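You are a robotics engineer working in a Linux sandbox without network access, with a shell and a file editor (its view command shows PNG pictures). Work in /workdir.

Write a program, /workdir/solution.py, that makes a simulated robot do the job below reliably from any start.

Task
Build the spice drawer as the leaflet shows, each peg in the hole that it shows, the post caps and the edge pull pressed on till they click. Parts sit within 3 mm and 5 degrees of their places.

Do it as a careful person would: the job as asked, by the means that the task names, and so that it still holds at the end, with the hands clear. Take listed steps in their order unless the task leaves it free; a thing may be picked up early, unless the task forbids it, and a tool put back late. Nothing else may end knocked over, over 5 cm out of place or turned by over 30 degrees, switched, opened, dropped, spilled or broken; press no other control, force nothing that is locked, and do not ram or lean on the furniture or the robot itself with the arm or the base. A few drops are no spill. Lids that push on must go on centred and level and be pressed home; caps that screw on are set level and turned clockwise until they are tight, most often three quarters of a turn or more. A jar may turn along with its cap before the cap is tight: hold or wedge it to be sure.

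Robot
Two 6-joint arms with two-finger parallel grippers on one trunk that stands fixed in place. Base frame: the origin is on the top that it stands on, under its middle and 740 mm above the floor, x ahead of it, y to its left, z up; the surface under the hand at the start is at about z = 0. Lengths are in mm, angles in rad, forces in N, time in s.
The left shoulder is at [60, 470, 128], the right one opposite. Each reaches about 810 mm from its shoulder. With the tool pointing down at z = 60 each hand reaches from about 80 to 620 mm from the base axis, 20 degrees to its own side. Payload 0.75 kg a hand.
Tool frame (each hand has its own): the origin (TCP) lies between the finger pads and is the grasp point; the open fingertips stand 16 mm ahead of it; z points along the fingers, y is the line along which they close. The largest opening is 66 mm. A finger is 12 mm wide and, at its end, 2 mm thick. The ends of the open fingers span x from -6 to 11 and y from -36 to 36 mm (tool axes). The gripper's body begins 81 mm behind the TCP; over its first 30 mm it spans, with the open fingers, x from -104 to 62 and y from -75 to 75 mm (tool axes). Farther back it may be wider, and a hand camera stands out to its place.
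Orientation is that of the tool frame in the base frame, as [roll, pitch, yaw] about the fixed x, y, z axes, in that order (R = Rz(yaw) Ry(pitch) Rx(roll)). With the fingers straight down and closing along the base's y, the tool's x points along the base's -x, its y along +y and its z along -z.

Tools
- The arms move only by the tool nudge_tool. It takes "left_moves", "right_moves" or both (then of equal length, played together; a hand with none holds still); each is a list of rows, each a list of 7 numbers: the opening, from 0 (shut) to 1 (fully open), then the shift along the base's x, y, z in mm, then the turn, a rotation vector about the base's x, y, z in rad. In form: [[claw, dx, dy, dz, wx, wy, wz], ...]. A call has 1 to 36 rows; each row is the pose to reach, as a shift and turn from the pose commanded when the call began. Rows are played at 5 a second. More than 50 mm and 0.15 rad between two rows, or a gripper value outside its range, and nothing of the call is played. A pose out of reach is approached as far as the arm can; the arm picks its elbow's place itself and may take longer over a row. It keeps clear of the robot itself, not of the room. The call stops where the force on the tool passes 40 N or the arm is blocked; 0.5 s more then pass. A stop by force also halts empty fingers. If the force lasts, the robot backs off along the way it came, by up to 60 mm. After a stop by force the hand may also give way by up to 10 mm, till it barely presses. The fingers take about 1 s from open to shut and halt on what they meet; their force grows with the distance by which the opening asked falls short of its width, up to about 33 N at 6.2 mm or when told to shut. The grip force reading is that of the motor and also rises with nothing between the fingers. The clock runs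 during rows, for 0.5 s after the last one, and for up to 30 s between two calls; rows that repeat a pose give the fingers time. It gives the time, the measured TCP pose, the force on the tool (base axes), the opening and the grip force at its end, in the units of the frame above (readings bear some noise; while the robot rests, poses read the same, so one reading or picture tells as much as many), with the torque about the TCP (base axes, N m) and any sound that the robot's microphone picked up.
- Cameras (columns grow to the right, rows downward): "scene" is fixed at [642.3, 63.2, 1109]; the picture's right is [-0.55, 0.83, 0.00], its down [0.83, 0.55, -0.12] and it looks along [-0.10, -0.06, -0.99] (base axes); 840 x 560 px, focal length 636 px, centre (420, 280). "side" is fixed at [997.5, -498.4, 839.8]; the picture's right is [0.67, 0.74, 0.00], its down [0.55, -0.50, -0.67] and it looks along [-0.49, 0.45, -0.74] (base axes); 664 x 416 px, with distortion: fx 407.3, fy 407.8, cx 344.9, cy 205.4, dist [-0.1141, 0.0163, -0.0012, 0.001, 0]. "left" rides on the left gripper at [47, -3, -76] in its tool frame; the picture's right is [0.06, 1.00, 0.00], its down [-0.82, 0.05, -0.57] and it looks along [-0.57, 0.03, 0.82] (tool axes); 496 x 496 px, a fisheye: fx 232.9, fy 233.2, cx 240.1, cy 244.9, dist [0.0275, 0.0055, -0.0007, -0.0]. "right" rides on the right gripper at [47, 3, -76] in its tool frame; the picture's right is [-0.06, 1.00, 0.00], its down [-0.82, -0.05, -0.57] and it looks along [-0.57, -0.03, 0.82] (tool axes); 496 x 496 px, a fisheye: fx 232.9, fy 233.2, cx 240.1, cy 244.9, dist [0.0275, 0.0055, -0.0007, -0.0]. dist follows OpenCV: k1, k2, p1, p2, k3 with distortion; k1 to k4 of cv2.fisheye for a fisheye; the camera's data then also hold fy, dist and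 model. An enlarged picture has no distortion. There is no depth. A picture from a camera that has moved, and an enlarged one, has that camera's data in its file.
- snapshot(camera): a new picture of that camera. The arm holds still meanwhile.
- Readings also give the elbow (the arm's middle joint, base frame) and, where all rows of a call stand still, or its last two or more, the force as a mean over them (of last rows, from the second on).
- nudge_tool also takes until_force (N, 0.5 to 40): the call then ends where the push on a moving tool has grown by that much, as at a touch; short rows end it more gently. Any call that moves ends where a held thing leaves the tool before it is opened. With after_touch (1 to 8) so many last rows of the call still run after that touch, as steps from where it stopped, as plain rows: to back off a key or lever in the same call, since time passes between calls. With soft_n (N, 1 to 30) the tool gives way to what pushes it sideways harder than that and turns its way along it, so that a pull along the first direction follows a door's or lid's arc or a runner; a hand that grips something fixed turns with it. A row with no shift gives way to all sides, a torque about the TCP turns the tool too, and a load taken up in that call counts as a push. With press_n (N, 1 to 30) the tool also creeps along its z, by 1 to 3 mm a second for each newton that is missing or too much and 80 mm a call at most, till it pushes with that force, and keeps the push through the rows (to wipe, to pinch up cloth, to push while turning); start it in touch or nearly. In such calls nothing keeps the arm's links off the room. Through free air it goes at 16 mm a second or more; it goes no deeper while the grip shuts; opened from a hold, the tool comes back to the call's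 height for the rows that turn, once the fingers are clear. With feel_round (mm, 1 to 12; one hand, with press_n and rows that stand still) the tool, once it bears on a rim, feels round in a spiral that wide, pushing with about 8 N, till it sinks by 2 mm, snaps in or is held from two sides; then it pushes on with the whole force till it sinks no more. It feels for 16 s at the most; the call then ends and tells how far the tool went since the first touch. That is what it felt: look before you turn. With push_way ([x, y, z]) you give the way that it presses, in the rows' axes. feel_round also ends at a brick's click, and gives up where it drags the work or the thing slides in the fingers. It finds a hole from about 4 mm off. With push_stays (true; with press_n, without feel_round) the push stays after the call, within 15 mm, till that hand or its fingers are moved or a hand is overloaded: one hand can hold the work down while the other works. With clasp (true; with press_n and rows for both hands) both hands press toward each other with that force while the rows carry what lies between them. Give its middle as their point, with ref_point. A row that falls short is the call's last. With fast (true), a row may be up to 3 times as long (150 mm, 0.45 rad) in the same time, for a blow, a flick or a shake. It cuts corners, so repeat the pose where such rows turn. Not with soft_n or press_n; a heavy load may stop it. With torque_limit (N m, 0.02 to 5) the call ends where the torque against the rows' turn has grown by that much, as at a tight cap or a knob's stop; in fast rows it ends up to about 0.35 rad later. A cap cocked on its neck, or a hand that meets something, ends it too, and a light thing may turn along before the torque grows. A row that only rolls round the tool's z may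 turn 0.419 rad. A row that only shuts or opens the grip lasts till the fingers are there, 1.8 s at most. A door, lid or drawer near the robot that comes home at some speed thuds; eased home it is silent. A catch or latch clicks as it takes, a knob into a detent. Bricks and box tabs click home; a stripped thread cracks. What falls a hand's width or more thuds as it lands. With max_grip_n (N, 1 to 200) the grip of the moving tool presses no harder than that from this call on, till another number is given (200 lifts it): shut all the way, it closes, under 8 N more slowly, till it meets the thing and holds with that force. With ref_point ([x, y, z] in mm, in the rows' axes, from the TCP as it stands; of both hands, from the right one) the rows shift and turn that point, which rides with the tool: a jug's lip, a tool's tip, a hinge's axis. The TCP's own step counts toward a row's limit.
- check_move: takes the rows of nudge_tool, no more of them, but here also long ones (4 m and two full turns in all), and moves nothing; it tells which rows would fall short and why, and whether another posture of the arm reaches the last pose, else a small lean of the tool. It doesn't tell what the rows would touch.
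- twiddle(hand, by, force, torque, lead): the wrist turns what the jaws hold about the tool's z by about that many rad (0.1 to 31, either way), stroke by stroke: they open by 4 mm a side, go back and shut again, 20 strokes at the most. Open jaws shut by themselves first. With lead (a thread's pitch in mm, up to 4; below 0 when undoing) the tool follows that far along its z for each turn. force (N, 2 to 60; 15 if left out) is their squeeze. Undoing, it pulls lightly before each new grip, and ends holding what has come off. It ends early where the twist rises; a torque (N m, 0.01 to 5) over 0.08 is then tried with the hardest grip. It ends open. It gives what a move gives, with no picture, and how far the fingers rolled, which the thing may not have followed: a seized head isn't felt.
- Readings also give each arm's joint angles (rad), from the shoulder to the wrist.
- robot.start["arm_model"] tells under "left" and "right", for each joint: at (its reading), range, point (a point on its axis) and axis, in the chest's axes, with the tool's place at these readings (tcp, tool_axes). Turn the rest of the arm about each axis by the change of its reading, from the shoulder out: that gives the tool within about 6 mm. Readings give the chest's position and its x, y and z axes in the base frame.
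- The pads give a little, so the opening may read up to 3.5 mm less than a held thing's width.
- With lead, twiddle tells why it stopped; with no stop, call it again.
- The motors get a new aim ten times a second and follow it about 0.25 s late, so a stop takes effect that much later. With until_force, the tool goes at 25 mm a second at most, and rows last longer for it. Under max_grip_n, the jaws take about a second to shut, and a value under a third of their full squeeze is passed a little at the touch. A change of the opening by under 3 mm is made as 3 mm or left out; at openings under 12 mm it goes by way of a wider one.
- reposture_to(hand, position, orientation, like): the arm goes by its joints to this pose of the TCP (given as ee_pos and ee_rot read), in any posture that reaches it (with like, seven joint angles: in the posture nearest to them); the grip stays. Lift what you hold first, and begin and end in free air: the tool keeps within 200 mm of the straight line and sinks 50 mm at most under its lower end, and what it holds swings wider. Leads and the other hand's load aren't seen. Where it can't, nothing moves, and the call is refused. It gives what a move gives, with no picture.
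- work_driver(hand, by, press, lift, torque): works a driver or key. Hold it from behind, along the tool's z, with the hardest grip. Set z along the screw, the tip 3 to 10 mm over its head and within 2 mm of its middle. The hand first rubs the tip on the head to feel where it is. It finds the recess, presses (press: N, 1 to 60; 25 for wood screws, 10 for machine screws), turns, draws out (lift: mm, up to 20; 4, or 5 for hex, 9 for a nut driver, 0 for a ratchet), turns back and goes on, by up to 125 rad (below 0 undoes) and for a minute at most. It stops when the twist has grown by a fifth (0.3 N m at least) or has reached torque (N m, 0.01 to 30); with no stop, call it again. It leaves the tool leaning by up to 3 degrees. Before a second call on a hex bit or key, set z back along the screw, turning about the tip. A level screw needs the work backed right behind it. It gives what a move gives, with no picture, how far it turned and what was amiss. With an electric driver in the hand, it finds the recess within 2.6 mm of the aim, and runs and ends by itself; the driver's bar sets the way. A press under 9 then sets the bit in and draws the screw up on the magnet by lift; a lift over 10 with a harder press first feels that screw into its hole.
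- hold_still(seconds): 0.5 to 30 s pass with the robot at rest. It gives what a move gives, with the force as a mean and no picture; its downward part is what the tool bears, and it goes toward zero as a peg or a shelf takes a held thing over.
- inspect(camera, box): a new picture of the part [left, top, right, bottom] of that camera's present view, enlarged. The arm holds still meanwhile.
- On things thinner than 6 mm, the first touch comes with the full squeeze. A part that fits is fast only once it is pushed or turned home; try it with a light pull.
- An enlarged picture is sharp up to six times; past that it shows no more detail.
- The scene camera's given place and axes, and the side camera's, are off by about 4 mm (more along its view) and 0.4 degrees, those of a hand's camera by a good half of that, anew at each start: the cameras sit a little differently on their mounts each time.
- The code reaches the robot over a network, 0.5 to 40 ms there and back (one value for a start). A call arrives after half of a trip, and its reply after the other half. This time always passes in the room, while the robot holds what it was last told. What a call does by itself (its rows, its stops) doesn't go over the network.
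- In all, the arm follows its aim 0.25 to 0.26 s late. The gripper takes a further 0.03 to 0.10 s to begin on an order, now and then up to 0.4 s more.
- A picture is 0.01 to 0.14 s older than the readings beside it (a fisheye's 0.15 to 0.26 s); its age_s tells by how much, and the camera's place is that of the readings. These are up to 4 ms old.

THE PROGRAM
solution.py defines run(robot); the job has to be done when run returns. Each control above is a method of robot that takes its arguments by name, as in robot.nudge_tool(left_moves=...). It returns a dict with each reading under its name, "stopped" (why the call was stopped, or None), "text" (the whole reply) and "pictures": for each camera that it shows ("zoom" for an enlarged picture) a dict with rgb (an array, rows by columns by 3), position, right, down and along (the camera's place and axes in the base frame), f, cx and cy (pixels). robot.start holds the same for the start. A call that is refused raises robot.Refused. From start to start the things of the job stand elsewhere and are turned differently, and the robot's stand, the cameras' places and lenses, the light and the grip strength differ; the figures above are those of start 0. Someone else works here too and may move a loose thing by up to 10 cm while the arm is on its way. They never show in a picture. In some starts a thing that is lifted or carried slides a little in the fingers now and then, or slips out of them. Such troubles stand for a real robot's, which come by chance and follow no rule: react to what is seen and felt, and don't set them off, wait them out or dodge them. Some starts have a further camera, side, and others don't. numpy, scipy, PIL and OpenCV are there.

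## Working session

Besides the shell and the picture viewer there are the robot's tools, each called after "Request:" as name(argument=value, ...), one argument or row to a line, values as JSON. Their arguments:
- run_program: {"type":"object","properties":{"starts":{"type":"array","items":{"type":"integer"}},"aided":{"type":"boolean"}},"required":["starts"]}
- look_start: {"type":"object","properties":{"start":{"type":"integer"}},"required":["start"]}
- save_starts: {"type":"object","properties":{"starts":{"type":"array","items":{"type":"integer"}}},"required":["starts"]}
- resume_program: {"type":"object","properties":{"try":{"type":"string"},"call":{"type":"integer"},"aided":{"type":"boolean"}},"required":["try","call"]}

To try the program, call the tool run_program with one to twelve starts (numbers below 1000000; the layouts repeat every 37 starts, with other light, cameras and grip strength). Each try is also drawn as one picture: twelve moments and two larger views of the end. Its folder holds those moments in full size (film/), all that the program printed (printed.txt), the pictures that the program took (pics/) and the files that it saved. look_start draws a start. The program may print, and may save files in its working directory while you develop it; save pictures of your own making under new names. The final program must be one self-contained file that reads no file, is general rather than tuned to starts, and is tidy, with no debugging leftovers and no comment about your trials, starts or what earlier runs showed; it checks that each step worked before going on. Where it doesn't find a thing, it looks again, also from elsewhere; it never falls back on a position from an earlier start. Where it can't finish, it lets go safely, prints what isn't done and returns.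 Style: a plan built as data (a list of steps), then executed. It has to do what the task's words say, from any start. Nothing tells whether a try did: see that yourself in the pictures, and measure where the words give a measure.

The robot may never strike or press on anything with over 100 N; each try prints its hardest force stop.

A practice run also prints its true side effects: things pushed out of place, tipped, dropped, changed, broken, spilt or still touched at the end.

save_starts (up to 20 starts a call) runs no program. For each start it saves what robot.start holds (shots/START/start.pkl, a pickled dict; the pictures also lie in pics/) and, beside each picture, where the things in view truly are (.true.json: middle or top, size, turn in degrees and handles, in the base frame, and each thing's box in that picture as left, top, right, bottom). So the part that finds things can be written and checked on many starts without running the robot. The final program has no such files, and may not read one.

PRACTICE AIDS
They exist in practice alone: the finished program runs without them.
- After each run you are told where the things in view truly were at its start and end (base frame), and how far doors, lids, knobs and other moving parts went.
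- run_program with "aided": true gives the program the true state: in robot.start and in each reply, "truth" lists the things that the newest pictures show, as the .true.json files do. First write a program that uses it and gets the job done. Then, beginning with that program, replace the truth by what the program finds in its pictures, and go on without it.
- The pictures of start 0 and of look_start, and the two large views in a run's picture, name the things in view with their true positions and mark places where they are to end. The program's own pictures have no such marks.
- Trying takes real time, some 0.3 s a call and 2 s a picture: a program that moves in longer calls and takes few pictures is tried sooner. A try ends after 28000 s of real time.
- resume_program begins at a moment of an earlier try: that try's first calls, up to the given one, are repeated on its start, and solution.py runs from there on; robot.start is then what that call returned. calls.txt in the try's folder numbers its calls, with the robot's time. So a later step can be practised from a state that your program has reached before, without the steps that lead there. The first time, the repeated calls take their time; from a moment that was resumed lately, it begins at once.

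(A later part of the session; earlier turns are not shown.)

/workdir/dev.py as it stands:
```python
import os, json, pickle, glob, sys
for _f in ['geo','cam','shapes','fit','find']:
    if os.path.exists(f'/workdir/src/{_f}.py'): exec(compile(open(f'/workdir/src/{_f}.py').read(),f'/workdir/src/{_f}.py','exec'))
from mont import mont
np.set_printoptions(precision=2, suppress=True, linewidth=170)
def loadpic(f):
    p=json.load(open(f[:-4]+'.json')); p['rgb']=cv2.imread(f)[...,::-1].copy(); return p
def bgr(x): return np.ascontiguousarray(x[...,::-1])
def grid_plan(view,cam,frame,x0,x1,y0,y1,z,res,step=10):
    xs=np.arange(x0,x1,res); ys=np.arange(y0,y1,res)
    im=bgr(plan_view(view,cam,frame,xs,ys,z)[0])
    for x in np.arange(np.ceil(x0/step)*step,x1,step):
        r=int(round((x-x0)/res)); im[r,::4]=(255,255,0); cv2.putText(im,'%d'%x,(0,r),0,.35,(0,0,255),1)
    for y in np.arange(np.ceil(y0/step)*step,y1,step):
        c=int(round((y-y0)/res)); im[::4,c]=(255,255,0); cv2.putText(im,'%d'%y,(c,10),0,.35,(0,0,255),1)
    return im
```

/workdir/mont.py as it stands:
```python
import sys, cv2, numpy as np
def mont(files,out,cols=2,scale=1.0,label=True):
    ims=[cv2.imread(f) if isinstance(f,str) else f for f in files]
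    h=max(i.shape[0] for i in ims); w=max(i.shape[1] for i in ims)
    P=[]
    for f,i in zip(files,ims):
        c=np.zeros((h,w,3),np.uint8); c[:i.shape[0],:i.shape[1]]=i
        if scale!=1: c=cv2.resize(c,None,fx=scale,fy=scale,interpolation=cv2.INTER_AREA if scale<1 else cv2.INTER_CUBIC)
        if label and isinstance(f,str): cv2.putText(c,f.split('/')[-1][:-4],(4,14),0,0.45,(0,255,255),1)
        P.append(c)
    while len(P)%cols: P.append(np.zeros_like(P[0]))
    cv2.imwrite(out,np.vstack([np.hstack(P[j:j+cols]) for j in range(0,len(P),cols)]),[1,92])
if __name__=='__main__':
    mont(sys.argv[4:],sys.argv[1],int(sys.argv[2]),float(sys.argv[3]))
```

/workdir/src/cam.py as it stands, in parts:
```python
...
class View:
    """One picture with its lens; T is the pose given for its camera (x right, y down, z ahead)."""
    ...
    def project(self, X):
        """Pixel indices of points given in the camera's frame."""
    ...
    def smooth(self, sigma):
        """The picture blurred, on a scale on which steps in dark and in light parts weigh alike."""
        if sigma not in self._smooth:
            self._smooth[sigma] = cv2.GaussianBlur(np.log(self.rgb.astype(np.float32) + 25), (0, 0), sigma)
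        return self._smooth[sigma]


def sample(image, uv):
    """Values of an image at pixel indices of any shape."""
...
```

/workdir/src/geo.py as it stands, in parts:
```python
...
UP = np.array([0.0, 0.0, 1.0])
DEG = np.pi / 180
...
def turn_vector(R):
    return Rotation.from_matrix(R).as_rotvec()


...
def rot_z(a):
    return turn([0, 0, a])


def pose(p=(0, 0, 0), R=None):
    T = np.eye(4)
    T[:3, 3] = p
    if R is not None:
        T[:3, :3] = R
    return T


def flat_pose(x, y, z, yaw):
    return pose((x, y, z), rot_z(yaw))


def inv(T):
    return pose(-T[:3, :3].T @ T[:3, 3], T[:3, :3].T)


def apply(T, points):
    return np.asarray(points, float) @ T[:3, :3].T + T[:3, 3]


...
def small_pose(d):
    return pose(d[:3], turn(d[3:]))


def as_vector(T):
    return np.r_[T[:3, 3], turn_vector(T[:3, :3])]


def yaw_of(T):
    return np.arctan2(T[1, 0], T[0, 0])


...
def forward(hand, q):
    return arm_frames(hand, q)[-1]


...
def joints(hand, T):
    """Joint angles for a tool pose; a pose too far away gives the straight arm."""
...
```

View /workdir/v/a.jpg

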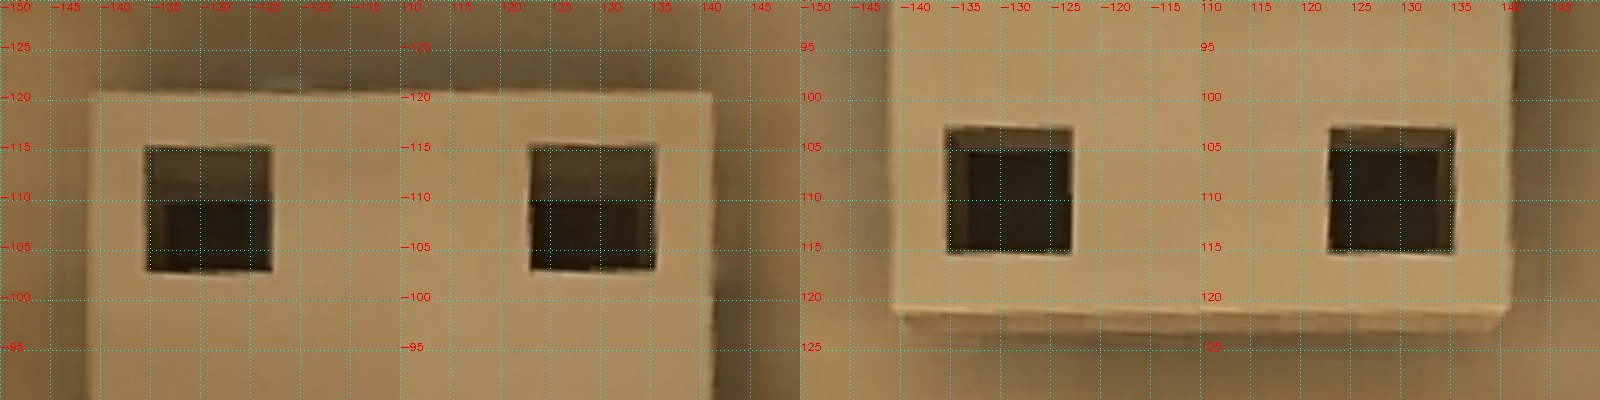

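```bash
cd /workdir; cat > src/fit.py <<'E'


# ---------------------------------------------------------------- fitting shapes to pictures

class Body:
    """A shape at a pose. sigma, if given, frees the pose in a fit: its spread along and about the body's axes."""

    def __init__(self, shape, T, sigma=None, used=True, pivot=(0, 0, 0)):
        self.shape, self.T, self.used, self.pivot = shape, T.copy(), used, pose(pivot)
        self.sigma = None if sigma is None else np.r_[sigma[:3], np.array(sigma[3:]) * DEG]
        self.riding = False
        self.score, self.count, self.spread = 0.0, 0, None

    def moved(self, d):
        return self.T @ self.pivot @ small_pose(d) @ inv(self.pivot)

    def offset(self, start):
        return as_vector(inv(start @ self.pivot) @ self.T @ self.pivot)


class Sight:
    """Pictures from one camera pose and the bodies in them. A riding body's pose is in the camera's frame."""

    def __init__(self, views, camera, bodies):
        self.views, self.camera, self.bodies = views, camera, bodies

    def in_camera(self, body):
        return body.T if body.riding else inv(self.camera.T) @ body.T

    def outline(self, body, view, spacing=4.0):
        """The body's edge points that this view should show, and their directions, in the body's frame."""
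        C = self.in_camera(body)
        P, D = body.shape.edges(inv(C)[:3, 3])
        X = apply(C, P)
        uv = view.project(X)
        along = np.linalg.norm(view.project(X + 0.5 * D @ C[:3, :3].T) - uv, axis=1) * 2
        keep = view.inside(uv, 4) & (X[:, 2] > 10) & (along * np.linalg.norm(X, axis=1) > 0.15 * view.f)
        keep &= (np.arange(len(P)) * 0.618034) % 1 < along * body.shape.spacing / spacing
        P, D, X = P[keep], D[keep], X[keep]
        seen = np.ones(len(P), bool)
        for other in self.bodies:
            B = inv(self.in_camera(other))
            if seen.any():
                seen[seen] = ~other.shape.hides(B[:3, 3], apply(B, X[seen]))
        return P[seen], D[seen]

    def normals(self, body, view, P, D):
        C = self.in_camera(body)
        X = apply(C, P)
        uv = view.project(X)
        t = view.project(X + 0.2 * D @ C[:3, :3].T) - uv
        t /= np.maximum(np.linalg.norm(t, axis=1, keepdims=True), 1e-9)
        return X, uv, np.c_[-t[:, 1], t[:, 0]]

    @staticmethod
    def steps(view, uv, n, reach):
        """For each point the three clearest steps in colour across its edge: offsets in pixels and strengths."""
        s = np.arange(-reach - 2, reach + 2.1, 0.5 if reach < 5 else 1.0)
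        t = np.c_[n[:, 1], -n[:, 0]]
        at = uv[:, None, None] + s[None, :, None, None] * n[:, None, None] + np.array([-2, 0, 2])[None, None, :, None] * t[:, None, None]
        profile = sample(view.smooth(0.9), at).mean(2)
        k = int(round(1 / (s[1] - s[0])))
        g = np.linalg.norm(profile[:, 2 * k:] - profile[:, :-2 * k], axis=2)
        a, b, c = g[:, :-2], g[:, 1:-1], g[:, 2:]
        peak = np.where((b > a) & (b >= c), b, 0)
        place = s[k + 1:-k - 1] + (s[1] - s[0]) * 0.5 * (a - c) / np.minimum(a - 2 * b + c, -1e-9) * (peak > 0)
        best = np.argsort(-peak, 1)[:, :3]
        return np.take_along_axis(place, best, 1), np.take_along_axis(peak, best, 1)

    def refine(self, reaches=(10, 6, 3, 2), starts=None):
        """Moves the free poses till the edges lie on the steps in the pictures; gives the share that does."""
        free = [b for b in [self.camera] + self.bodies if b.sigma is not None]
        starts = starts or [b.T.copy() for b in free]
        slot = {id(b): slice(6 * i, 6 * i + 6) for i, b in enumerate(free)}
        used = [b for b in self.bodies if b.used]
        prior = np.concatenate([1 / b.sigma ** 2 for b in free]) if free else np.zeros(0)
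        H = np.diag(prior)
        for reach in reaches:
            matches = []
            for body in used:
                for view in self.views:
                    P, D = self.outline(body, view)
                    if len(P):
                        _, uv, n = self.normals(body, view, P, D)
                        matches.append((body, view, P, uv, n) + self.steps(view, uv, n, reach))
            for width in (0.6 * reach, 0.45 * reach, 0.35 * reach) if free else ():
                H = np.diag(prior)
                g = -prior * np.concatenate([b.offset(s) for b, s in zip(free, starts)])
                for body, view, P, uv, n, place, strength in matches:
                    C = self.in_camera(body)
                    X = apply(C, P)
                    now = view.project(X)
                    miss = place - ((now - uv) * n).sum(1)[:, None]
                    like = np.clip((strength - FAINT) / (CLEAR - FAINT), 0, 1) * (1 + np.minimum(strength, 0.3)) / (1 + (miss / width) ** 2) ** 2
                    pick = like.argmax(1)[:, None]
                    w, r = np.take_along_axis(like, pick, 1)[:, 0] / EDGE_NOISE ** 2, np.take_along_axis(miss, pick, 1)[:, 0]
                    G = np.stack([((view.project(X + 0.05 * e) - now) * n).sum(1) / 0.05 for e in np.eye(3)], 1)
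                    J = np.zeros((len(P), len(prior)))
                    if id(body) in slot:
                        A = G @ C[:3, :3]
                        J[:, slot[id(body)]] = np.c_[A, np.cross(P - body.pivot[:3, 3], A)]
                    if id(self.camera) in slot and not body.riding:
                        J[:, slot[id(self.camera)]] = -np.c_[G, np.cross(X - self.camera.pivot[:3, 3], G)]
                    H += (J.T * w) @ J
                    g += (J.T * w) @ r
                step = np.linalg.solve(H, g)
                for b in free:
                    b.T = b.moved(step[slot[id(b)]])
        covariance = np.linalg.inv(H) if free else None
        for b in free:
            b.spread = covariance[slot[id(b)], slot[id(b)]]
        return self.rate()

    def rate(self):
        """Gives each body the share of its edge points that lie on a step, and returns that share over all."""
        good = total = 0
        for body in self.bodies:
            hits = np.zeros(0)
            for view in self.views if body.used else ():
                P, D = self.outline(body, view)
                if len(P):
                    place, strength = self.steps(view, *self.normals(body, view, P, D)[1:], 3)
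                    hits = np.r_[hits, (np.clip((strength - FAINT) / (CLEAR - FAINT), 0, 1) * np.exp(-(place / 1.5) ** 2)).max(1)]
            body.score, body.count = (hits.mean() if len(hits) else 0.0), len(hits)
            good, total = good + hits.sum(), total + len(hits)
        return good / max(total, 1)

    def search(self, mover, offsets, view, bodies, slack=2, keep=3, apart=1.0):
        """The few poses of mover, out of many offsets from its pose, at which the bodies' edges lie best on the picture's."""
        X, bins = [], []
        for body in bodies:
            P, D = self.outline(body, view, 6.0)
            x, _, n = self.normals(body, view, P, D)
            X.append(x)
            bins.append(np.round(np.arctan2(n[:, 1], n[:, 0]) / (np.pi / 8)).astype(int) % 8)
        X, bins = np.vstack(X), np.concatenate(bins)
        if len(X) < 8:
            return []
        some = np.linspace(0, len(X) - 1, min(len(X), 260)).astype(int)
        X, bins, maps = X[some], bins[some], edge_maps(view, slack)
        R, t = Rotation.from_rotvec(offsets[:, 3:]).as_matrix(), offsets[:, :3]
        F = mover.pivot if mover is self.camera else self.in_camera(mover) @ mover.pivot
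        Y = apply(inv(F), X)
        score = np.zeros(len(offsets))
        for i in range(0, len(offsets), 1500):
            r, d = R[i:i + 1500], t[i:i + 1500, None]
            Z = (Y - d) @ r if mover is self.camera else Y @ r.transpose(0, 2, 1) + d
            uv = np.round(view.project(apply(F, Z))).astype(int)
            value = maps[bins, np.clip(uv[..., 1], 0, view.height - 1), np.clip(uv[..., 0], 0, view.width - 1)]
            score[i:i + 1500] = np.where(view.inside(uv), value, 0.15).mean(1)
        scale = np.maximum(np.abs(offsets).max(0), 1e-9)
        score *= 1 - 0.08 * ((offsets / scale) ** 2).max(1)
        found, centre = [], view.project(X[::10])
        for i in np.argsort(-score)[:300]:
            Z = (Y[::10] - t[i]) @ R[i] if mover is self.camera else Y[::10] @ R[i].T + t[i]
            flow = view.project(apply(F, Z)) - centre
            if all(np.abs(flow - other).max() > apart * (3 * slack + 2) for _, other in found):
                found.append((mover.moved(offsets[i]), flow))
                if len(found) == keep:
                    break
        return [T for T, _ in found]

    def best_of(self, mover, poses, reaches=(8, 4, 2), judge=None):
        """Refines from each of the poses for mover and keeps the best outcome."""
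        free = [b for b in [self.camera] + self.bodies if b.sigma is not None]
        starts, best = [b.T.copy() for b in free], None
        for T in poses or [mover.T]:
            for b, s in zip(free, starts):
                b.T = s.copy()
            mover.T = T.copy()
            share = self.refine(reaches, starts)
            share = judge() if judge else share
            if best is None or share > best[0]:
                best = share, [(b.T, b.spread) for b in free]
        for b, (T, spread) in zip(free, best[1]):
            b.T, b.spread = T, spread
        self.rate()
        return best[0]


FAINT, CLEAR, EDGE_NOISE = 0.02, 0.07, 2.0


def edge_maps(view, slack):
    """For eight directions, how clear an edge facing that way is within slack pixels of each pixel."""
    key = ("edges", slack)
    if key not in view._smooth:
        image = view.smooth(1.1)
        gx, gy = cv2.Sobel(image, cv2.CV_32F, 1, 0, ksize=1), cv2.Sobel(image, cv2.CV_32F, 0, 1, ksize=1)
        xx, xy, yy = (gx * gx).sum(2), (gx * gy).sum(2), (gy * gy).sum(2)
        disc = cv2.getStructuringElement(cv2.MORPH_ELLIPSE, (2 * slack + 1, 2 * slack + 1))
        maps = []
        for a in np.arange(8) * np.pi / 8:
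            c, s = np.float32(np.cos(a)), np.float32(np.sin(a))
            across = np.sqrt(np.maximum(c * c * xx + 2 * c * s * xy + s * s * yy, 0))
            along = np.sqrt(np.maximum(s * s * xx - 2 * c * s * xy + c * c * yy, 0))
            clear = np.clip((across - 2 * along - FAINT) / (1.5 * CLEAR), 0, 1)
            maps.append(cv2.GaussianBlur(cv2.dilate(clear, disc), (0, 0), 0.4 * slack + 0.3))
        view._smooth[key] = np.array(maps)
    return view._smooth[key]


def offset_grid(*axes):
    """All offsets on a grid; each axis is 0 or (reach, step), in mm for the first three and degrees for the rest."""
    ticks = [np.zeros(1) if a == 0 else np.arange(-np.ceil(a[0] / a[1]), np.ceil(a[0] / a[1]) + 0.5) * a[1] for a in axes]
    return np.stack(np.meshgrid(*ticks), -1).reshape(-1, 6) * [1, 1, 1, DEG, DEG, DEG]
E
cat > src/shapes.py <<'E'


# ---------------------------------------------------------------- shapes

def box(x0, x1, y0, y1, z0, z1):
    return [[min(x0, x1), min(y0, y1), min(z0, z1)], [max(x0, x1), max(y0, y1), max(z0, z1)]]


def square(half, z0, z1, x=0.0, y=0.0):
    return box(x - half, x + half, y - half, y + half, z0, z1)


class Shape:
    """A solid of boxes and upright rods (radius, z0, z1), with round (x, y, z, r) and square (x, y, z, half) holes."""

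    def __init__(self, boxes=(), rods=(), round_holes=(), square_holes=(), spacing=1.0, floor=-np.inf):
        self.boxes, self.rods, self.spacing = np.array(boxes, float).reshape(-1, 2, 3), list(rods), spacing
        self.floor = floor
        parts = [self._box_edges()]
        for x, y, z, r in list(round_holes) + [(0, 0, z, r) for r, z0, z1 in rods for z in (z0, z1)]:
            a = np.arange(0, 2 * np.pi, min(spacing / r, 0.4))
            parts.append((np.c_[x + r * np.cos(a), y + r * np.sin(a), z + 0 * a], np.c_[-np.sin(a), np.cos(a), 0 * a]))
        for x, y, z, h in square_holes:
            t = np.linspace(-0.8 * h, 0.8 * h, max(5, int(2 * h / spacing)))
            for k in range(4):
                R = rot_z(k * np.pi / 2)
                parts.append((np.c_[t, h + 0 * t, 0 * t] @ R.T + [x, y, z], np.tile(R[:, 0], (len(t), 1))))
        P, D = (np.vstack(p) for p in zip(*parts))
        self.points, self.directions = P[P[:, 2] > floor], D[P[:, 2] > floor]
        hull = list(self.boxes) + [square(r, z0, z1) for r, z0, z1 in rods]
        self.bounds = np.array([np.min(hull, (0, 1)), np.max(hull, (0, 1))])

    def contains(self, P, margin=0.0):
        inside = ((P[:, None] > self.boxes[:, 0] - margin) & (P[:, None] < self.boxes[:, 1] + margin)).all(2).any(1)
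        for r, z0, z1 in self.rods:
            inside |= (np.hypot(P[:, 0], P[:, 1]) < r + margin) & (P[:, 2] > z0 - margin) & (P[:, 2] < z1 + margin)
        return inside

    def _box_edges(self):
        points, directions, E = [np.zeros((0, 3))], [np.zeros((0, 3))], np.eye(3)
        for corners in self.boxes:
            for k in range(3):
                i, j = (k + 1) % 3, (k + 2) % 3
                count = max(1, int((corners[1, k] - corners[0, k]) / self.spacing))
                t = corners[0, k] + (np.arange(count) + 0.5) / count * (corners[1, k] - corners[0, k])
                for a in corners[:, i]:
                    for b in corners[:, j]:
                        P = t[:, None] * E[k] + a * E[i] + b * E[j]
                        filled = sum(self.contains(P + 0.02 * (s * E[i] + u * E[j])).astype(int) for s in (-1, 1) for u in (-1, 1))
                        points.append(P[filled == 1])
                        directions.append(np.tile(E[k], ((filled == 1).sum(), 1)))
        return np.vstack(points), np.vstack(directions)

    def edges(self, eye):
        """Points on the edges, and on the rods' outlines as seen from eye, with their directions."""
        P, D = [self.points], [self.directions]
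        for r, z0, z1 in self.rods:
            z = np.arange(max(z0, self.floor) + 0.5, z1, self.spacing)
            spread = np.arccos(min(1.0, r / max(np.hypot(eye[0], eye[1]), 1e-6)))
            for a in np.arctan2(eye[1], eye[0]) + np.array([-spread, spread]):
                P.append(np.c_[r * np.cos(a) + 0 * z, r * np.sin(a) + 0 * z, z])
                D.append(np.tile(UP, (len(z), 1)))
        return np.vstack(P), np.vstack(D)

    def hides(self, eye, P):
        """Which points the shape hides from eye."""
        d = P - eye
        d[np.abs(d) < 1e-9] = 1e-9
        hidden = np.zeros(len(P), bool)

        def crosses(boxes, d):
            a, b = (boxes[None, :, 0] + 0.03 - eye) / d[:, None], (boxes[None, :, 1] - 0.03 - eye) / d[:, None]
            return (np.maximum(np.minimum(a, b).max(2), 0) < np.minimum(np.maximum(a, b).min(2), 1)).any(1)

        near = crosses(self.bounds[None], d)
        d = d[near]
        if len(d):
            hit = crosses(self.boxes, d) if len(self.boxes) else np.zeros(len(d), bool)
            for r, z0, z1 in self.rods:
                a, b = (d[:, :2] ** 2).sum(1), d[:, :2] @ eye[:2]
                root = np.sqrt(np.maximum(b * b - a * (eye[:2] @ eye[:2] - (r - 0.05) ** 2), 0))
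                s, u = (z0 + 0.03 - eye[2]) / d[:, 2], (z1 - 0.03 - eye[2]) / d[:, 2]
                hit |= np.maximum((-b - root) / a, np.maximum(np.minimum(s, u), 0)) < np.minimum((-b + root) / a, np.minimum(np.maximum(s, u), 1))
            hidden[near] = hit
        return hidden


SOCKETS = [(x, y) for x in (-108, 108) for y in (-128, 128)]
HOLES = [(x, y) for x in (-66, -22, 22, 66) for y in (30, 64, 98)]
BOTTOM = Shape([box(-120, 120, -140, 140, -12, 0)], round_holes=[(x, y, 0, 4.75) for x, y in HOLES],
               square_holes=[(x, y, 0, 6.3) for x, y in SOCKETS], floor=-0.5)
E
cat >> dev.py <<'E'
def overlay(sight,view,scale=1,dots=True):
    im=bgr(view.rgb)
    if scale!=1: im=cv2.resize(im,None,fx=scale,fy=scale,interpolation=cv2.INTER_CUBIC)
    for b in sight.bodies:
        if not b.used: continue
        P,D=sight.outline(b,view,5/scale)
        if not len(P): continue
        _,uv,n=sight.normals(b,view,P,D); pl,st=sight.steps(view,uv,n,3)
        ok=((st>FAINT*1.5)&(np.abs(pl)<1.3)).any(1)
        for p,o in zip(uv,ok):
            q=np.round((p+.5)*scale-.5).astype(int)
            if 0<=q[0]<im.shape[1] and 0<=q[1]<im.shape[0]: im[q[1],q[0]:q[0]+2]=im[q[1]:q[1]+2,q[0]][:1]=(0,255,0) if o else (255,0,255)
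    return im
E
cat > /tmp/a.py <<'E'
import sys; sys.path.insert(0,'/workdir')
from dev import *
out={}
for run,B in (('005_start5',(499,-16,22,3.4*DEG)),('005_start2',(504,0,22,4*DEG))):
  log,pics=pickle.load(open(f'runs/{run}/data.pkl','rb'))
  v=View(pics[0]); cam=Body(None,v.T); b=Body(BOTTOM,flat_pose(*B),(10,10,10,.01,.01,2))
  s=Sight([v],cam,[b]); print(s.best_of(b,s.search(b,offset_grid((12,2),(12,2),0,0,0,(2,1)),v,[b])), b.T[:3,3], yaw_of(b.T)/DEG)
  B=B[:3]+(yaw_of(b.T),)
  ims=[]; rows=[]
  for f,z in zip(pics[2::2],pics[3::2]):
    t=time.time()
    vf,vz=View(f),View(z); h=f['cam']
    cam=Body(None,vf.T,(15,15,15,5,5,5),pivot=(0,0,0)); b=Body(BOTTOM,flat_pose(*B))
    s=Sight([vf],cam,[b])
    sc=s.best_of(cam,s.search(cam,offset_grid(0,0,0,(10,.8),(10,.8),(6,2)),vf,[b],3,5),(10,6,3,2))
    T1=cam.T.copy(); s.views=[vz]; sc2=s.refine((6,3,2))
    X=inv(f['tool'])@vf.T
    tool=cam.T@inv(X); e=np.r_[tool[:3,3]-f['tool'][:3,3],turn_vector(tool[:3,:3]@f['tool'][:3,:3].T)/DEG]
    print(h[0],'%.2f %.2f %d'%(sc,sc2,b.count),'err',e,'f-z',as_vector(inv(T1)@cam.T)*[1,1,1,57,57,57],'%.1f'%(time.time()-t))
    rows.append((h,f['tool'],f['cmd'],X,cam.T,sc2,b.count,cam.spread))
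    if len(ims)<12: ims.append(overlay(s,vz))
  out[run]=rows
  mont(ims,'v/a.jpg',4,.8)
pickle.dump(out,open('v/cal.pkl','wb'))
E
python3 /tmp/a.py | head -48
```

```text
0.9208401984936412 [499.31 -20.82  30.68] 3.7469110688238327
l 0.82 0.85 257 err [ 4.77 11.57 -8.78 -1.84  2.    5.28] f-z [ 0.21  0.08 -0.23  0.05 -0.06 -0.08] 0.1
l 0.87 0.88 246 err [ 4.27  8.77 -6.44 -1.92  4.62  4.22] f-z [-0.69  0.12 -0.44 -0.02 -0.05  0.09] 0.1
l 0.81 0.83 219 err [ 1.75  9.44 -7.13 -1.17  3.21  5.61] f-z [ 0.58 -0.12  1.03  0.14 -0.1  -0.18] 0.2
l 0.82 0.85 390 err [ 5.87  9.38 -8.32 -0.29  4.24  4.86] f-z [ 0.78  0.3  -0.84  0.01  0.09 -0.21] 0.1
l 0.88 0.89 229 err [ 3.31  5.69 -2.58 -1.27  4.62  4.37] f-z [ 1.62  2.14  1.2   0.48 -0.28 -0.23] 0.1
l 0.82 0.84 339 err [ 4.44  8.45 -4.24 -0.63  4.46  4.49] f-z [-0.91  0.    0.11  0.03  0.13  0.09] 0.1
l 0.76 0.83 390 err [ 3.29  7.04 -2.95  0.17  3.96  4.46] f-z [-0.37  0.89  1.35  0.25 -0.03  0.05] 0.1
l 0.82 0.86 289 err [ 4.06  9.18 -6.58 -0.84  3.47  5.06] f-z [ 0.47  1.77  1.74  0.51  0.01 -0.17] 0.1
l 0.77 0.80 264 err [ 1.81  9.49 -5.84 -0.37  2.57  5.37] f-z [ 1.55 -1.4   0.67 -0.13 -0.22 -0.27] 0.2
l 0.80 0.87 405 err [ 4.82  9.62 -5.86 -0.19  3.73  4.98] f-z [ 0.64  0.28  0.3   0.08 -0.08 -0.09] 0.1
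l 0.75 0.85 237 err [ 5.25  5.92 -0.35 -0.36  5.05  4.18] f-z [-1.91 -4.17 -1.21 -1.11  0.23  0.16] 0.2
l 0.83 0.86 335 err [ 4.93  6.43 -1.54 -0.05  4.73  4.13] f-z [ 4.87  2.01  0.38  0.33 -0.47 -0.86] 0.1
l 0.69 0.74 326 err [-0.58  6.16 -4.26  0.1   2.83  4.77] f-z [ 0.57  0.75  0.57  0.25 -0.04 -0.17] 0.1
l 0.85 0.87 233 err [ 1.66 10.49 -8.02 -1.93  2.41  5.34] f-z [ 0.49  1.14  1.35  0.38 -0.12 -0.12] 0.1
l 0.89 0.91 223 err [ 5.35  5.16  0.25 -1.74  5.22  3.39] f-z [ 1.09 -0.39  1.11  0.07 -0.22 -0.16] 0.2
l 0.82 0.87 253 err [ 4.18 10.07 -8.69 -1.68  2.27  5.33] f-z [ 1.8  -0.27  1.95  0.14 -0.22 -0.25] 0.1
l 0.68 0.73 221 err [4.92 5.63 2.09 1.2  4.29 4.81] f-z [ 3.66 -0.07  1.06  0.07 -0.8  -0.41] 0.2
l 0.85 0.89 337 err [ 2.44  8.81 -5.72 -0.45  3.57  4.88] f-z [ 0.95 -0.39  0.34 -0.01 -0.14 -0.07] 0.2
l 0.73 0.78 231 err [ 0.46 10.06 -5.73 -0.95  2.55  6.  ] f-z [-0.03 -2.4   0.61 -0.38  0.01 -0.16] 0.1
l 0.83 0.87 320 err [ 0.58  8.52 -5.45 -0.85  3.29  4.9 ] f-z [ 0.53 -1.76  0.03 -0.28 -0.16 -0.01] 0.2
l 0.74 0.79 252 err [12.34  1.63  1.16  2.12  6.63  3.62] f-z [ 0.99 -0.34 -0.38 -0.11 -0.15 -0.24] 0.2
l 0.84 0.86 238 err [ 1.16  9.1  -6.7  -1.22  2.65  5.34] f-z [-0.44 -1.2  -1.09 -0.24 -0.02  0.09] 0.1
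r 0.86 0.90 313 err [-4.39  1.23  4.87 -0.66 -3.79  0.42] f-z [ 3.48  2.56 -1.49  0.14 -0.32 -0.58] 0.1
r 0.89 0.93 276 err [-2.17  3.33  4.1  -0.32 -3.81  0.69] f-z [ 0.44 -0.09  0.08 -0.    0.   -0.16] 0.1
r 0.83 0.87 260 err [-9.44  7.71  7.77  0.94 -3.13  2.55] f-z [ 2.35 -1.07 -0.03 -0.12 -0.29 -0.32] 0.1
r 0.87 0.92 305 err [-9.19  9.05  6.98  0.76 -2.94  3.14] f-z [-1.84 -0.15  1.14  0.12  0.26  0.18] 0.1
r 0.86 0.91 212 err [-5.05  3.71  5.74  0.15 -3.83  1.21] f-z [ 3.53  0.27  1.55  0.17 -0.31 -0.43] 0.1
r 0.85 0.87 306 err [-10.56   8.52   6.8    0.99  -2.94   3.1 ] f-z [ 0.78 -1.48 -1.26 -0.32 -0.18 -0.03] 0.1
r 0.88 0.90 303 err [-5.4   5.17  6.82  0.11 -3.68  1.97] f-z [ 1.42 -0.23 -1.44 -0.14 -0.03 -0.26] 0.1
r 0.84 0.88 281 err [-11.96  11.36   7.09   0.41  -2.49   3.69] f-z [ 1.7  -0.06 -3.18 -0.2  -0.28 -0.17] 0.1
r 0.86 0.87 300 err [-7.73  5.64  7.49  0.71 -3.37  2.03] f-z [ 0.88  0.02  0.95  0.11 -0.04 -0.2 ] 0.1
r 0.81 0.80 325 err [-3.81  5.49  5.27  0.44 -3.59  2.03] f-z [ 0.44 -0.54 -0.63 -0.06 -0.07 -0.04] 0.1
r 0.86 0.90 271 err [-7.42  6.45  7.13  0.99 -3.16  2.78] f-z [-2.56 -0.01  1.37  0.11  0.31  0.23] 0.1
r 0.86 0.90 236 err [-4.37  3.6   4.69  0.03 -3.97  0.96] f-z [ 3.69  0.36 -0.03  0.07 -0.41 -0.44] 0.1
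r 0.84 0.88 217 err [-4.62  3.11  6.57  0.83 -3.34  1.35] f-z [ 0.95  0.2   0.14  0.12 -0.26 -0.09] 0.1
r 0.88 0.90 230 err [-7.82  4.93  8.03  0.91 -3.27  2.42] f-z [-4.81  0.51  0.94  0.19  0.51  0.46] 0.1
r 0.83 0.87 214 err [-3.18  6.01  5.85  0.55 -3.22  1.95] f-z [-0.13  0.2   0.16  0.1   0.01 -0.06] 0.2
r 0.85 0.88 274 err [-1.98  1.24  1.18  0.18 -3.39 -0.48] f-z [ 3.92 -0.83 -0.19 -0.12 -0.6  -0.49] 0.1
r 0.86 0.92 273 err [-2.65  4.44  4.1   0.29 -3.69  0.79] f-z [ 3.6   0.06  0.54  0.04 -0.45 -0.43] 0.1
r 0.81 0.89 431 err [-9.29 10.16  6.24  0.92 -2.78  3.22] f-z [-0.45  0.33  0.67  0.15 -0.05  0.14] 0.1
r 0.84 0.90 282 err [-2.91  2.77  3.65 -0.22 -3.96  0.57] f-z [ 2.6  -0.32 -0.46 -0.13 -0.29 -0.43] 0.1
r 0.86 0.90 318 err [-3.85  3.97  5.5   0.22 -3.36  0.93] f-z [ 1.04  1.29 -0.05  0.28 -0.17 -0.21] 0.1
r 0.85 0.89 214 err [-8.52  4.29  8.14  1.14 -3.41  1.85] f-z [ 2.16 -1.1  -0.73 -0.22 -0.44 -0.22] 0.1
r 0.82 0.85 287 err [-9.45  8.47  7.15  1.02 -2.77  3.18] f-z [-1.58  0.42  1.39  0.16  0.05  0.23] 0.1
0.8953419596408104 [504.33  -2.81  27.4 ] 3.9750060802123595
l 0.82 0.90 262 err [-5.88 -5.21  3.74  1.74 -1.04 -3.95] f-z [ 0.12  0.31 -0.28  0.13 -0.19  0.08] 0.1
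l 0.92 0.92 269 err [-2.18 -1.02  3.99  1.39 -3.63 -2.6 ] f-z [-0.31  0.03 -0.22 -0.03 -0.07  0.05] 0.1Exception ignored on flushing sys.stdout:
BrokenPipeError: [Errno 32] Broken pipe
```

View /workdir/v/a.jpg

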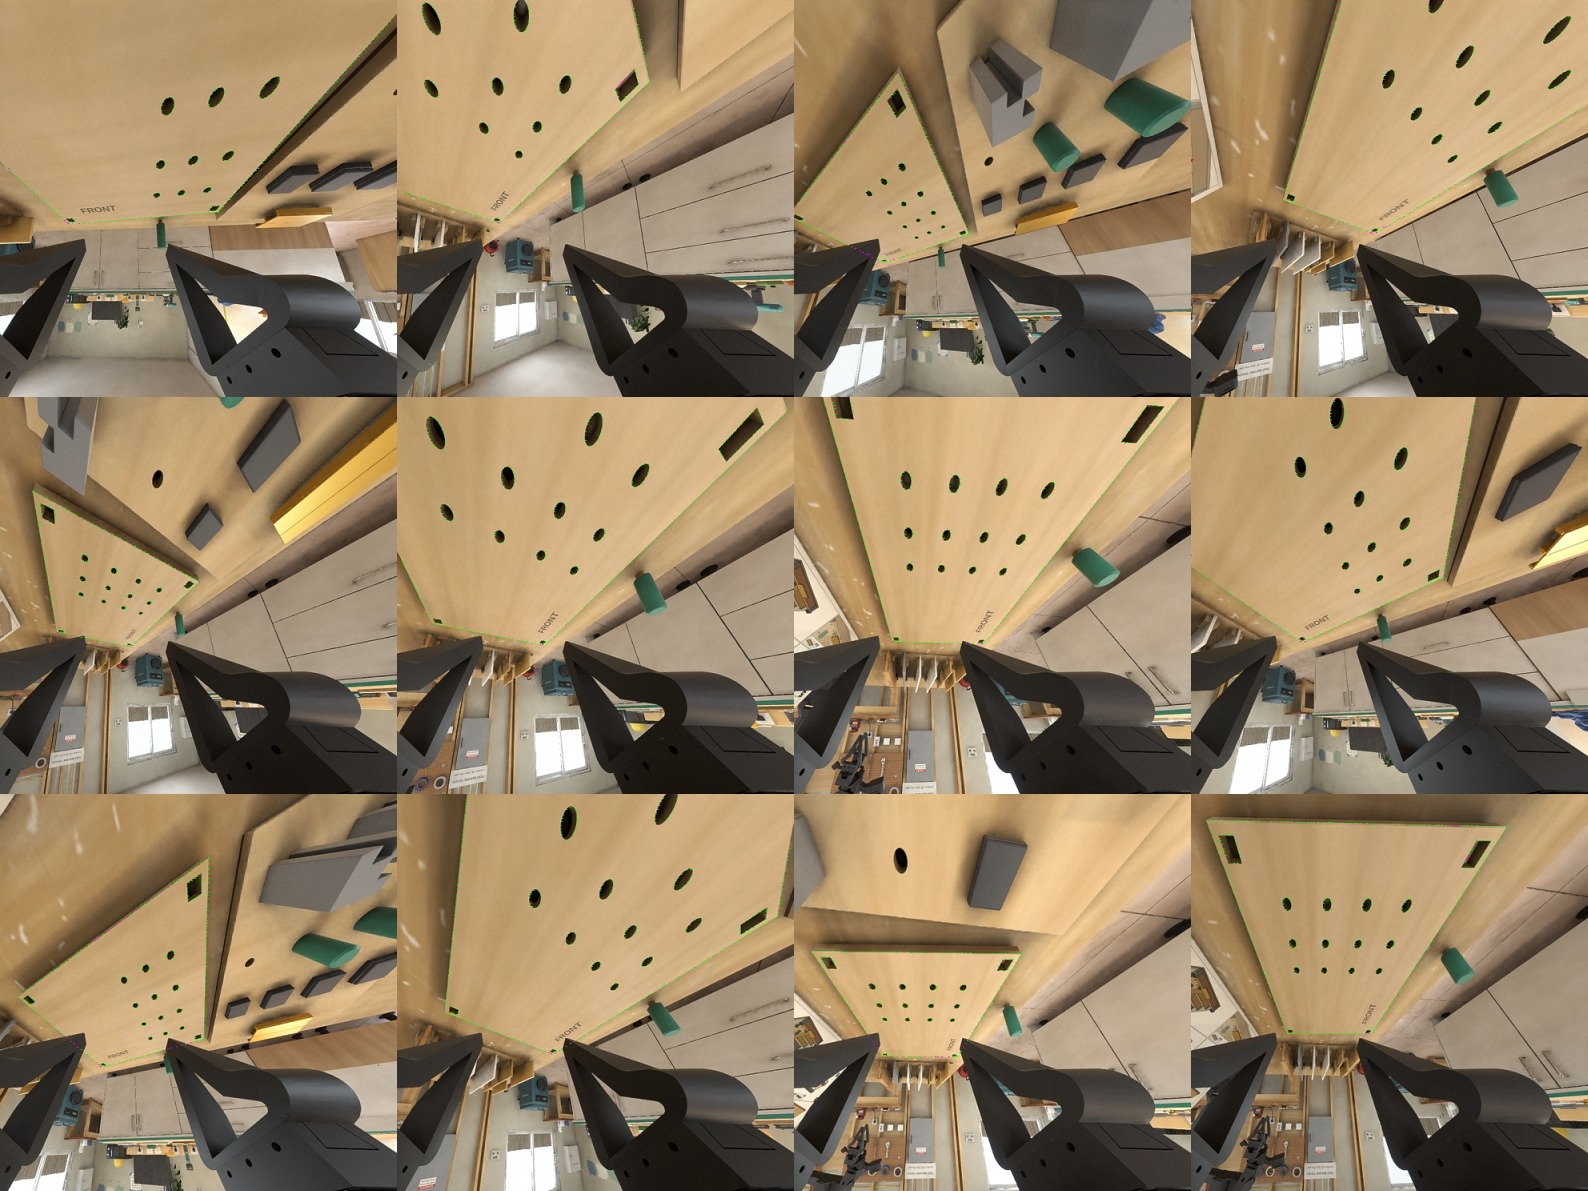

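```bash
cd /workdir; python3 /tmp/a.py >/dev/null; cat > /tmp/b.py <<'E'
import sys; sys.path.insert(0,'/workdir')
from dev import *
from scipy.optimize import least_squares
out=pickle.load(open('v/cal.pkl','rb'))
for run,rows in out.items():
  for h in ('left','right'):
    R=[r for r in rows if r[0]==h and r[5]>.7]
    print(run,h,len(R),'X',as_vector(R[0][3]))
    def model(p,r):
        q=joints(h,r[1]); qc=joints(h,r[2])
        return small_pose(np.r_[p[6:9],0,0,0])@forward(h,q+p[:6]*DEG)@r[3]@small_pose(np.r_[p[9:12],p[12:15]*DEG])
    def res(p):
        return np.r_[np.concatenate([np.linalg.cholesky(np.linalg.inv(r[7]+np.diag([.3]*3+[.1*DEG]*3)**2)).T@as_vector(inv(r[4])@model(p,r)) for r in R]),p/[3,3,3,3,3,3,3,3,3,2.5,2.5,2.5,.3,.3,.3]]
    p=least_squares(res,np.zeros(15)).x; print(p)
    E=np.array([as_vector(inv(model(p,r)@inv(r[3]))@r[4]@inv(r[3]))*[1,1,1,57,57,57] for r in R]); print('rms',E.std(0))
    if run[-1]=='5' and h=='left':
      for r in R: print('q',joints(h,r[1]),'dq',(joints(h,r[4]@inv(small_pose(np.r_[p[9:12],p[12:15]*DEG]))@inv(r[3]))-joints(h,r[1]))/DEG,'sd',np.sqrt(np.diag(r[7]))*[1,1,1,57,57,57])
E
python3 /tmp/b.py
```

```text
005_start5 left 22 X [ 46.8   -2.97 -75.33  -0.49  -0.46   1.46]
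[ 1.03  0.24  0.41 -1.6   1.46 -4.25  3.67 -1.4   3.21  1.4  -1.61 -0.4   0.08  0.31  0.13]
rms [1.85 2.15 0.94 0.6  0.69 0.15]
q [-0.99  0.8   0.81  0.66  1.15 -1.11] dq [ 1.13  1.01 -1.37 -1.49  2.04 -3.47] sd [0.68 0.83 0.54 0.27 0.24 0.21]
q [-0.63  0.49  1.27 -0.3   0.63  0.4 ] dq [ 1.14  0.65 -0.8  -1.39  2.01 -4.41] sd [1.04 0.92 0.81 0.32 0.2  0.24]
q [-0.81  0.19  1.64  0.22  0.84 -0.43] dq [ 1.2   0.63 -0.49 -1.7   1.71 -3.91] sd [1.22 3.02 0.76 0.55 0.25 0.32]
q [-0.95  0.48  1.2  -0.07  0.85  0.09] dq [ 1.22  0.57 -0.32 -1.47  1.67 -4.13] sd [0.49 0.88 0.59 0.21 0.1  0.15]
q [-0.53  0.17  1.61 -0.46  0.86  0.76] dq [ 1.13  0.87 -1.29 -1.17  2.42 -4.75] sd [2.15 2.49 0.82 0.44 0.29 0.31]
q [-0.7   0.65  0.99 -0.3   0.99  0.53] dq [ 1.18  0.97 -1.56 -1.43  2.58 -4.47] sd [0.61 0.68 0.46 0.23 0.1  0.16]
q [-0.7   0.56  1.01 -0.37  1.27  0.81] dq [ 1.05  0.72 -0.95 -1.36  2.04 -4.48] sd [1.77 1.26 0.55 0.26 0.22 0.35]
q [-0.86  0.68  0.82  0.17  1.16 -0.35] dq [ 1.17  1.46 -2.38 -1.67  2.95 -3.79] sd [0.82 1.03 0.72 0.29 0.14 0.23]
q [-0.93  0.58  0.95  0.17  1.36 -0.57] dq [ 1.18  0.55 -0.46 -1.49  1.58 -4.02] sd [2.07 2.5  0.56 0.48 0.33 0.32]
q [-0.87  0.72  0.83 -0.03  1.14  0.05] dq [ 1.22  1.1  -1.67 -1.53  2.57 -4.09] sd [0.44 0.67 0.44 0.2  0.08 0.14]
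q [-0.46  0.5   1.22 -0.54  1.21  1.17] dq [ 1.26  1.78 -2.98 -1.38  3.69 -5.25] sd [2.81 1.36 0.73 0.34 0.45 0.34]
q [-0.62  0.5   1.06 -0.45  1.26  0.95] dq [ 1.27  1.48 -2.41 -1.61  3.17 -4.79] sd [2.52 1.29 0.63 0.28 0.3  0.43]
q [-0.64  0.7   0.81 -0.32  1.22  0.64] dq [ 0.22 -0.49  1.14  0.1   0.22 -5.07] sd [1.27 1.07 0.8  0.35 0.18 0.27]
q [-0.81  0.46  1.23  0.48  0.94 -0.79] dq [ 0.94  0.55 -0.48 -1.28  1.69 -4.1 ] sd [1.29 1.07 0.92 0.34 0.25 0.33]
q [-0.36  0.52  1.35 -0.88  0.97  1.41] dq [ 1.12  1.11 -1.82 -1.12  2.56 -5.35] sd [1.89 1.14 1.04 0.25 0.32 0.28]
q [-0.96  0.59  0.99  0.58  1.16 -1.01] dq [ 1.12  1.12 -1.46 -1.51  2.16 -3.58] sd [0.96 0.99 0.76 0.31 0.16 0.27]
q [-0.57  0.46  1.25 -0.26  1.22  0.82] dq [ 0.85  2.45 -4.97 -0.34  5.72 -5.53] sd [3.32 2.24 0.95 0.5  0.63 0.33]
q [-0.82  0.53  0.99 -0.04  1.2   0.08] dq [ 1.11  0.59 -0.6  -1.54  1.84 -4.11] sd [1.09 2.1  0.9  0.43 0.15 0.26]
q [-0.82  0.29  1.53  0.31  0.99 -0.74] dq [ 1.15  0.58 -0.63 -1.52  1.96 -4.08] sd [1.56 2.34 0.87 0.49 0.34 0.48]
q [-0.73  0.55  0.99 -0.08  1.16  0.16] dq [ 0.91  0.09  0.29 -1.31  1.08 -4.34] sd [1.09 1.48 0.89 0.36 0.15 0.23]
q [-0.56  0.44  1.24 -0.44  1.22  1.04] dq [  1.1    5.79 -10.46  -0.2    9.51  -7.18] sd [2.86 1.4  0.58 0.3  0.46 0.39]
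q [-0.84  0.51  1.07  0.31  1.15 -0.67] dq [ 0.98  0.72 -0.9  -1.36  1.99 -4.05] sd [1.31 1.55 1.01 0.4  0.21 0.33]
005_start5 right 22 X [ 47.07   2.29 -75.66  -0.47  -0.5    1.57]
[ 1.13 -0.02  0.08 -1.93 -3.17 -0.44 -6.39 -2.26 -0.9  -2.4   0.84 -3.18  0.24 -0.    0.03]
rms [0.34 0.79 0.44 0.17 0.1  0.09]
005_start2 left 22 X [ 46.91  -2.9  -75.37  -0.49  -0.46   1.46]
[-0.22  0.1  -0.2   0.63 -1.53  3.62 -6.21 -0.32  0.79  1.58 -0.19 -1.01  0.16 -0.09 -0.04]
rms [0.34 0.51 0.23 0.12 0.12 0.07]
005_start2 right 22 X [ 46.99   1.99 -75.44  -0.47  -0.5    1.57]
[-0.53 -0.42  0.62  2.29 -0.93  4.38  0.06 -1.38  0.17 -0.53 -0.15 -1.5  -0.02 -0.16 -0.05]
rms [0.8  0.93 0.75 0.15 0.17 0.13]
```

```bash
cd /workdir; cat > /tmp/b.py <<'E'
import sys; sys.path.insert(0,'/workdir')
from dev import *
np.set_printoptions(precision=4)
for h in ('left','right'):
    X=[]
    for i in range(37):
        s=pickle.load(open(f'shots/{i}/start.pkl','rb'))
        T=pose(s[h+'_ee_pos'],Rotation.from_euler('xyz',s[h+'_ee_rot']).as_matrix())
        X.append(as_vector(inv(T)@View(s['pictures'][h]).T))
    print(np.mean(X,0),np.std(X,0))
    print([ (s['pictures'][h]['f'],s['pictures'][h]['cx'],s['pictures'][h]['cy'],s['pictures'][h]['rgb'].shape) for s in [pickle.load(open(f'shots/{i}/start.pkl','rb')) for i in range(4)]])
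P=np.array([[*s['left_ee_pos'],*s['right_ee_pos']] for s in [pickle.load(open(f'shots/{i}/start.pkl','rb')) for i in range(37)]]); print(P.min(0),P.max(0))
print(np.array([s['arm_model']['left']['point'][1]+s['arm_model']['right']['point'][1]+s['chest position'] for s in [pickle.load(open(f'shots/{i}/start.pkl','rb')) for i in range(37)]]).std(0))
E
python3 /tmp/b.py
```

```text
[ 46.9808  -2.8539 -75.4069  -0.4901  -0.4621   1.4593] [0.3449 0.3173 0.1533 0.0012 0.0008 0.0012]
[(232.9, 240.1, 244.9, (496, 496, 3)), (232.9, 240.1, 244.9, (496, 496, 3)), (232.9, 240.1, 244.9, (496, 496, 3)), (232.9, 240.1, 244.9, (496, 496, 3))]
[ 47.0452   2.7409 -75.7614  -0.4689  -0.4981   1.5743] [0.3966 0.4296 0.1503 0.0013 0.001  0.0011]
[(232.9, 240.1, 244.9, (496, 496, 3)), (232.9, 240.1, 244.9, (496, 496, 3)), (232.9, 240.1, 244.9, (496, 496, 3)), (232.9, 240.1, 244.9, (496, 496, 3))]
[ 269.7  151.4  204.8  270.8 -703.   213.6] [423.6 743.9 333.8 350.8 -24.8 273.8]
[0.     0.     0.     0.     0.     0.     0.1171 0.105  0.11  ]
```

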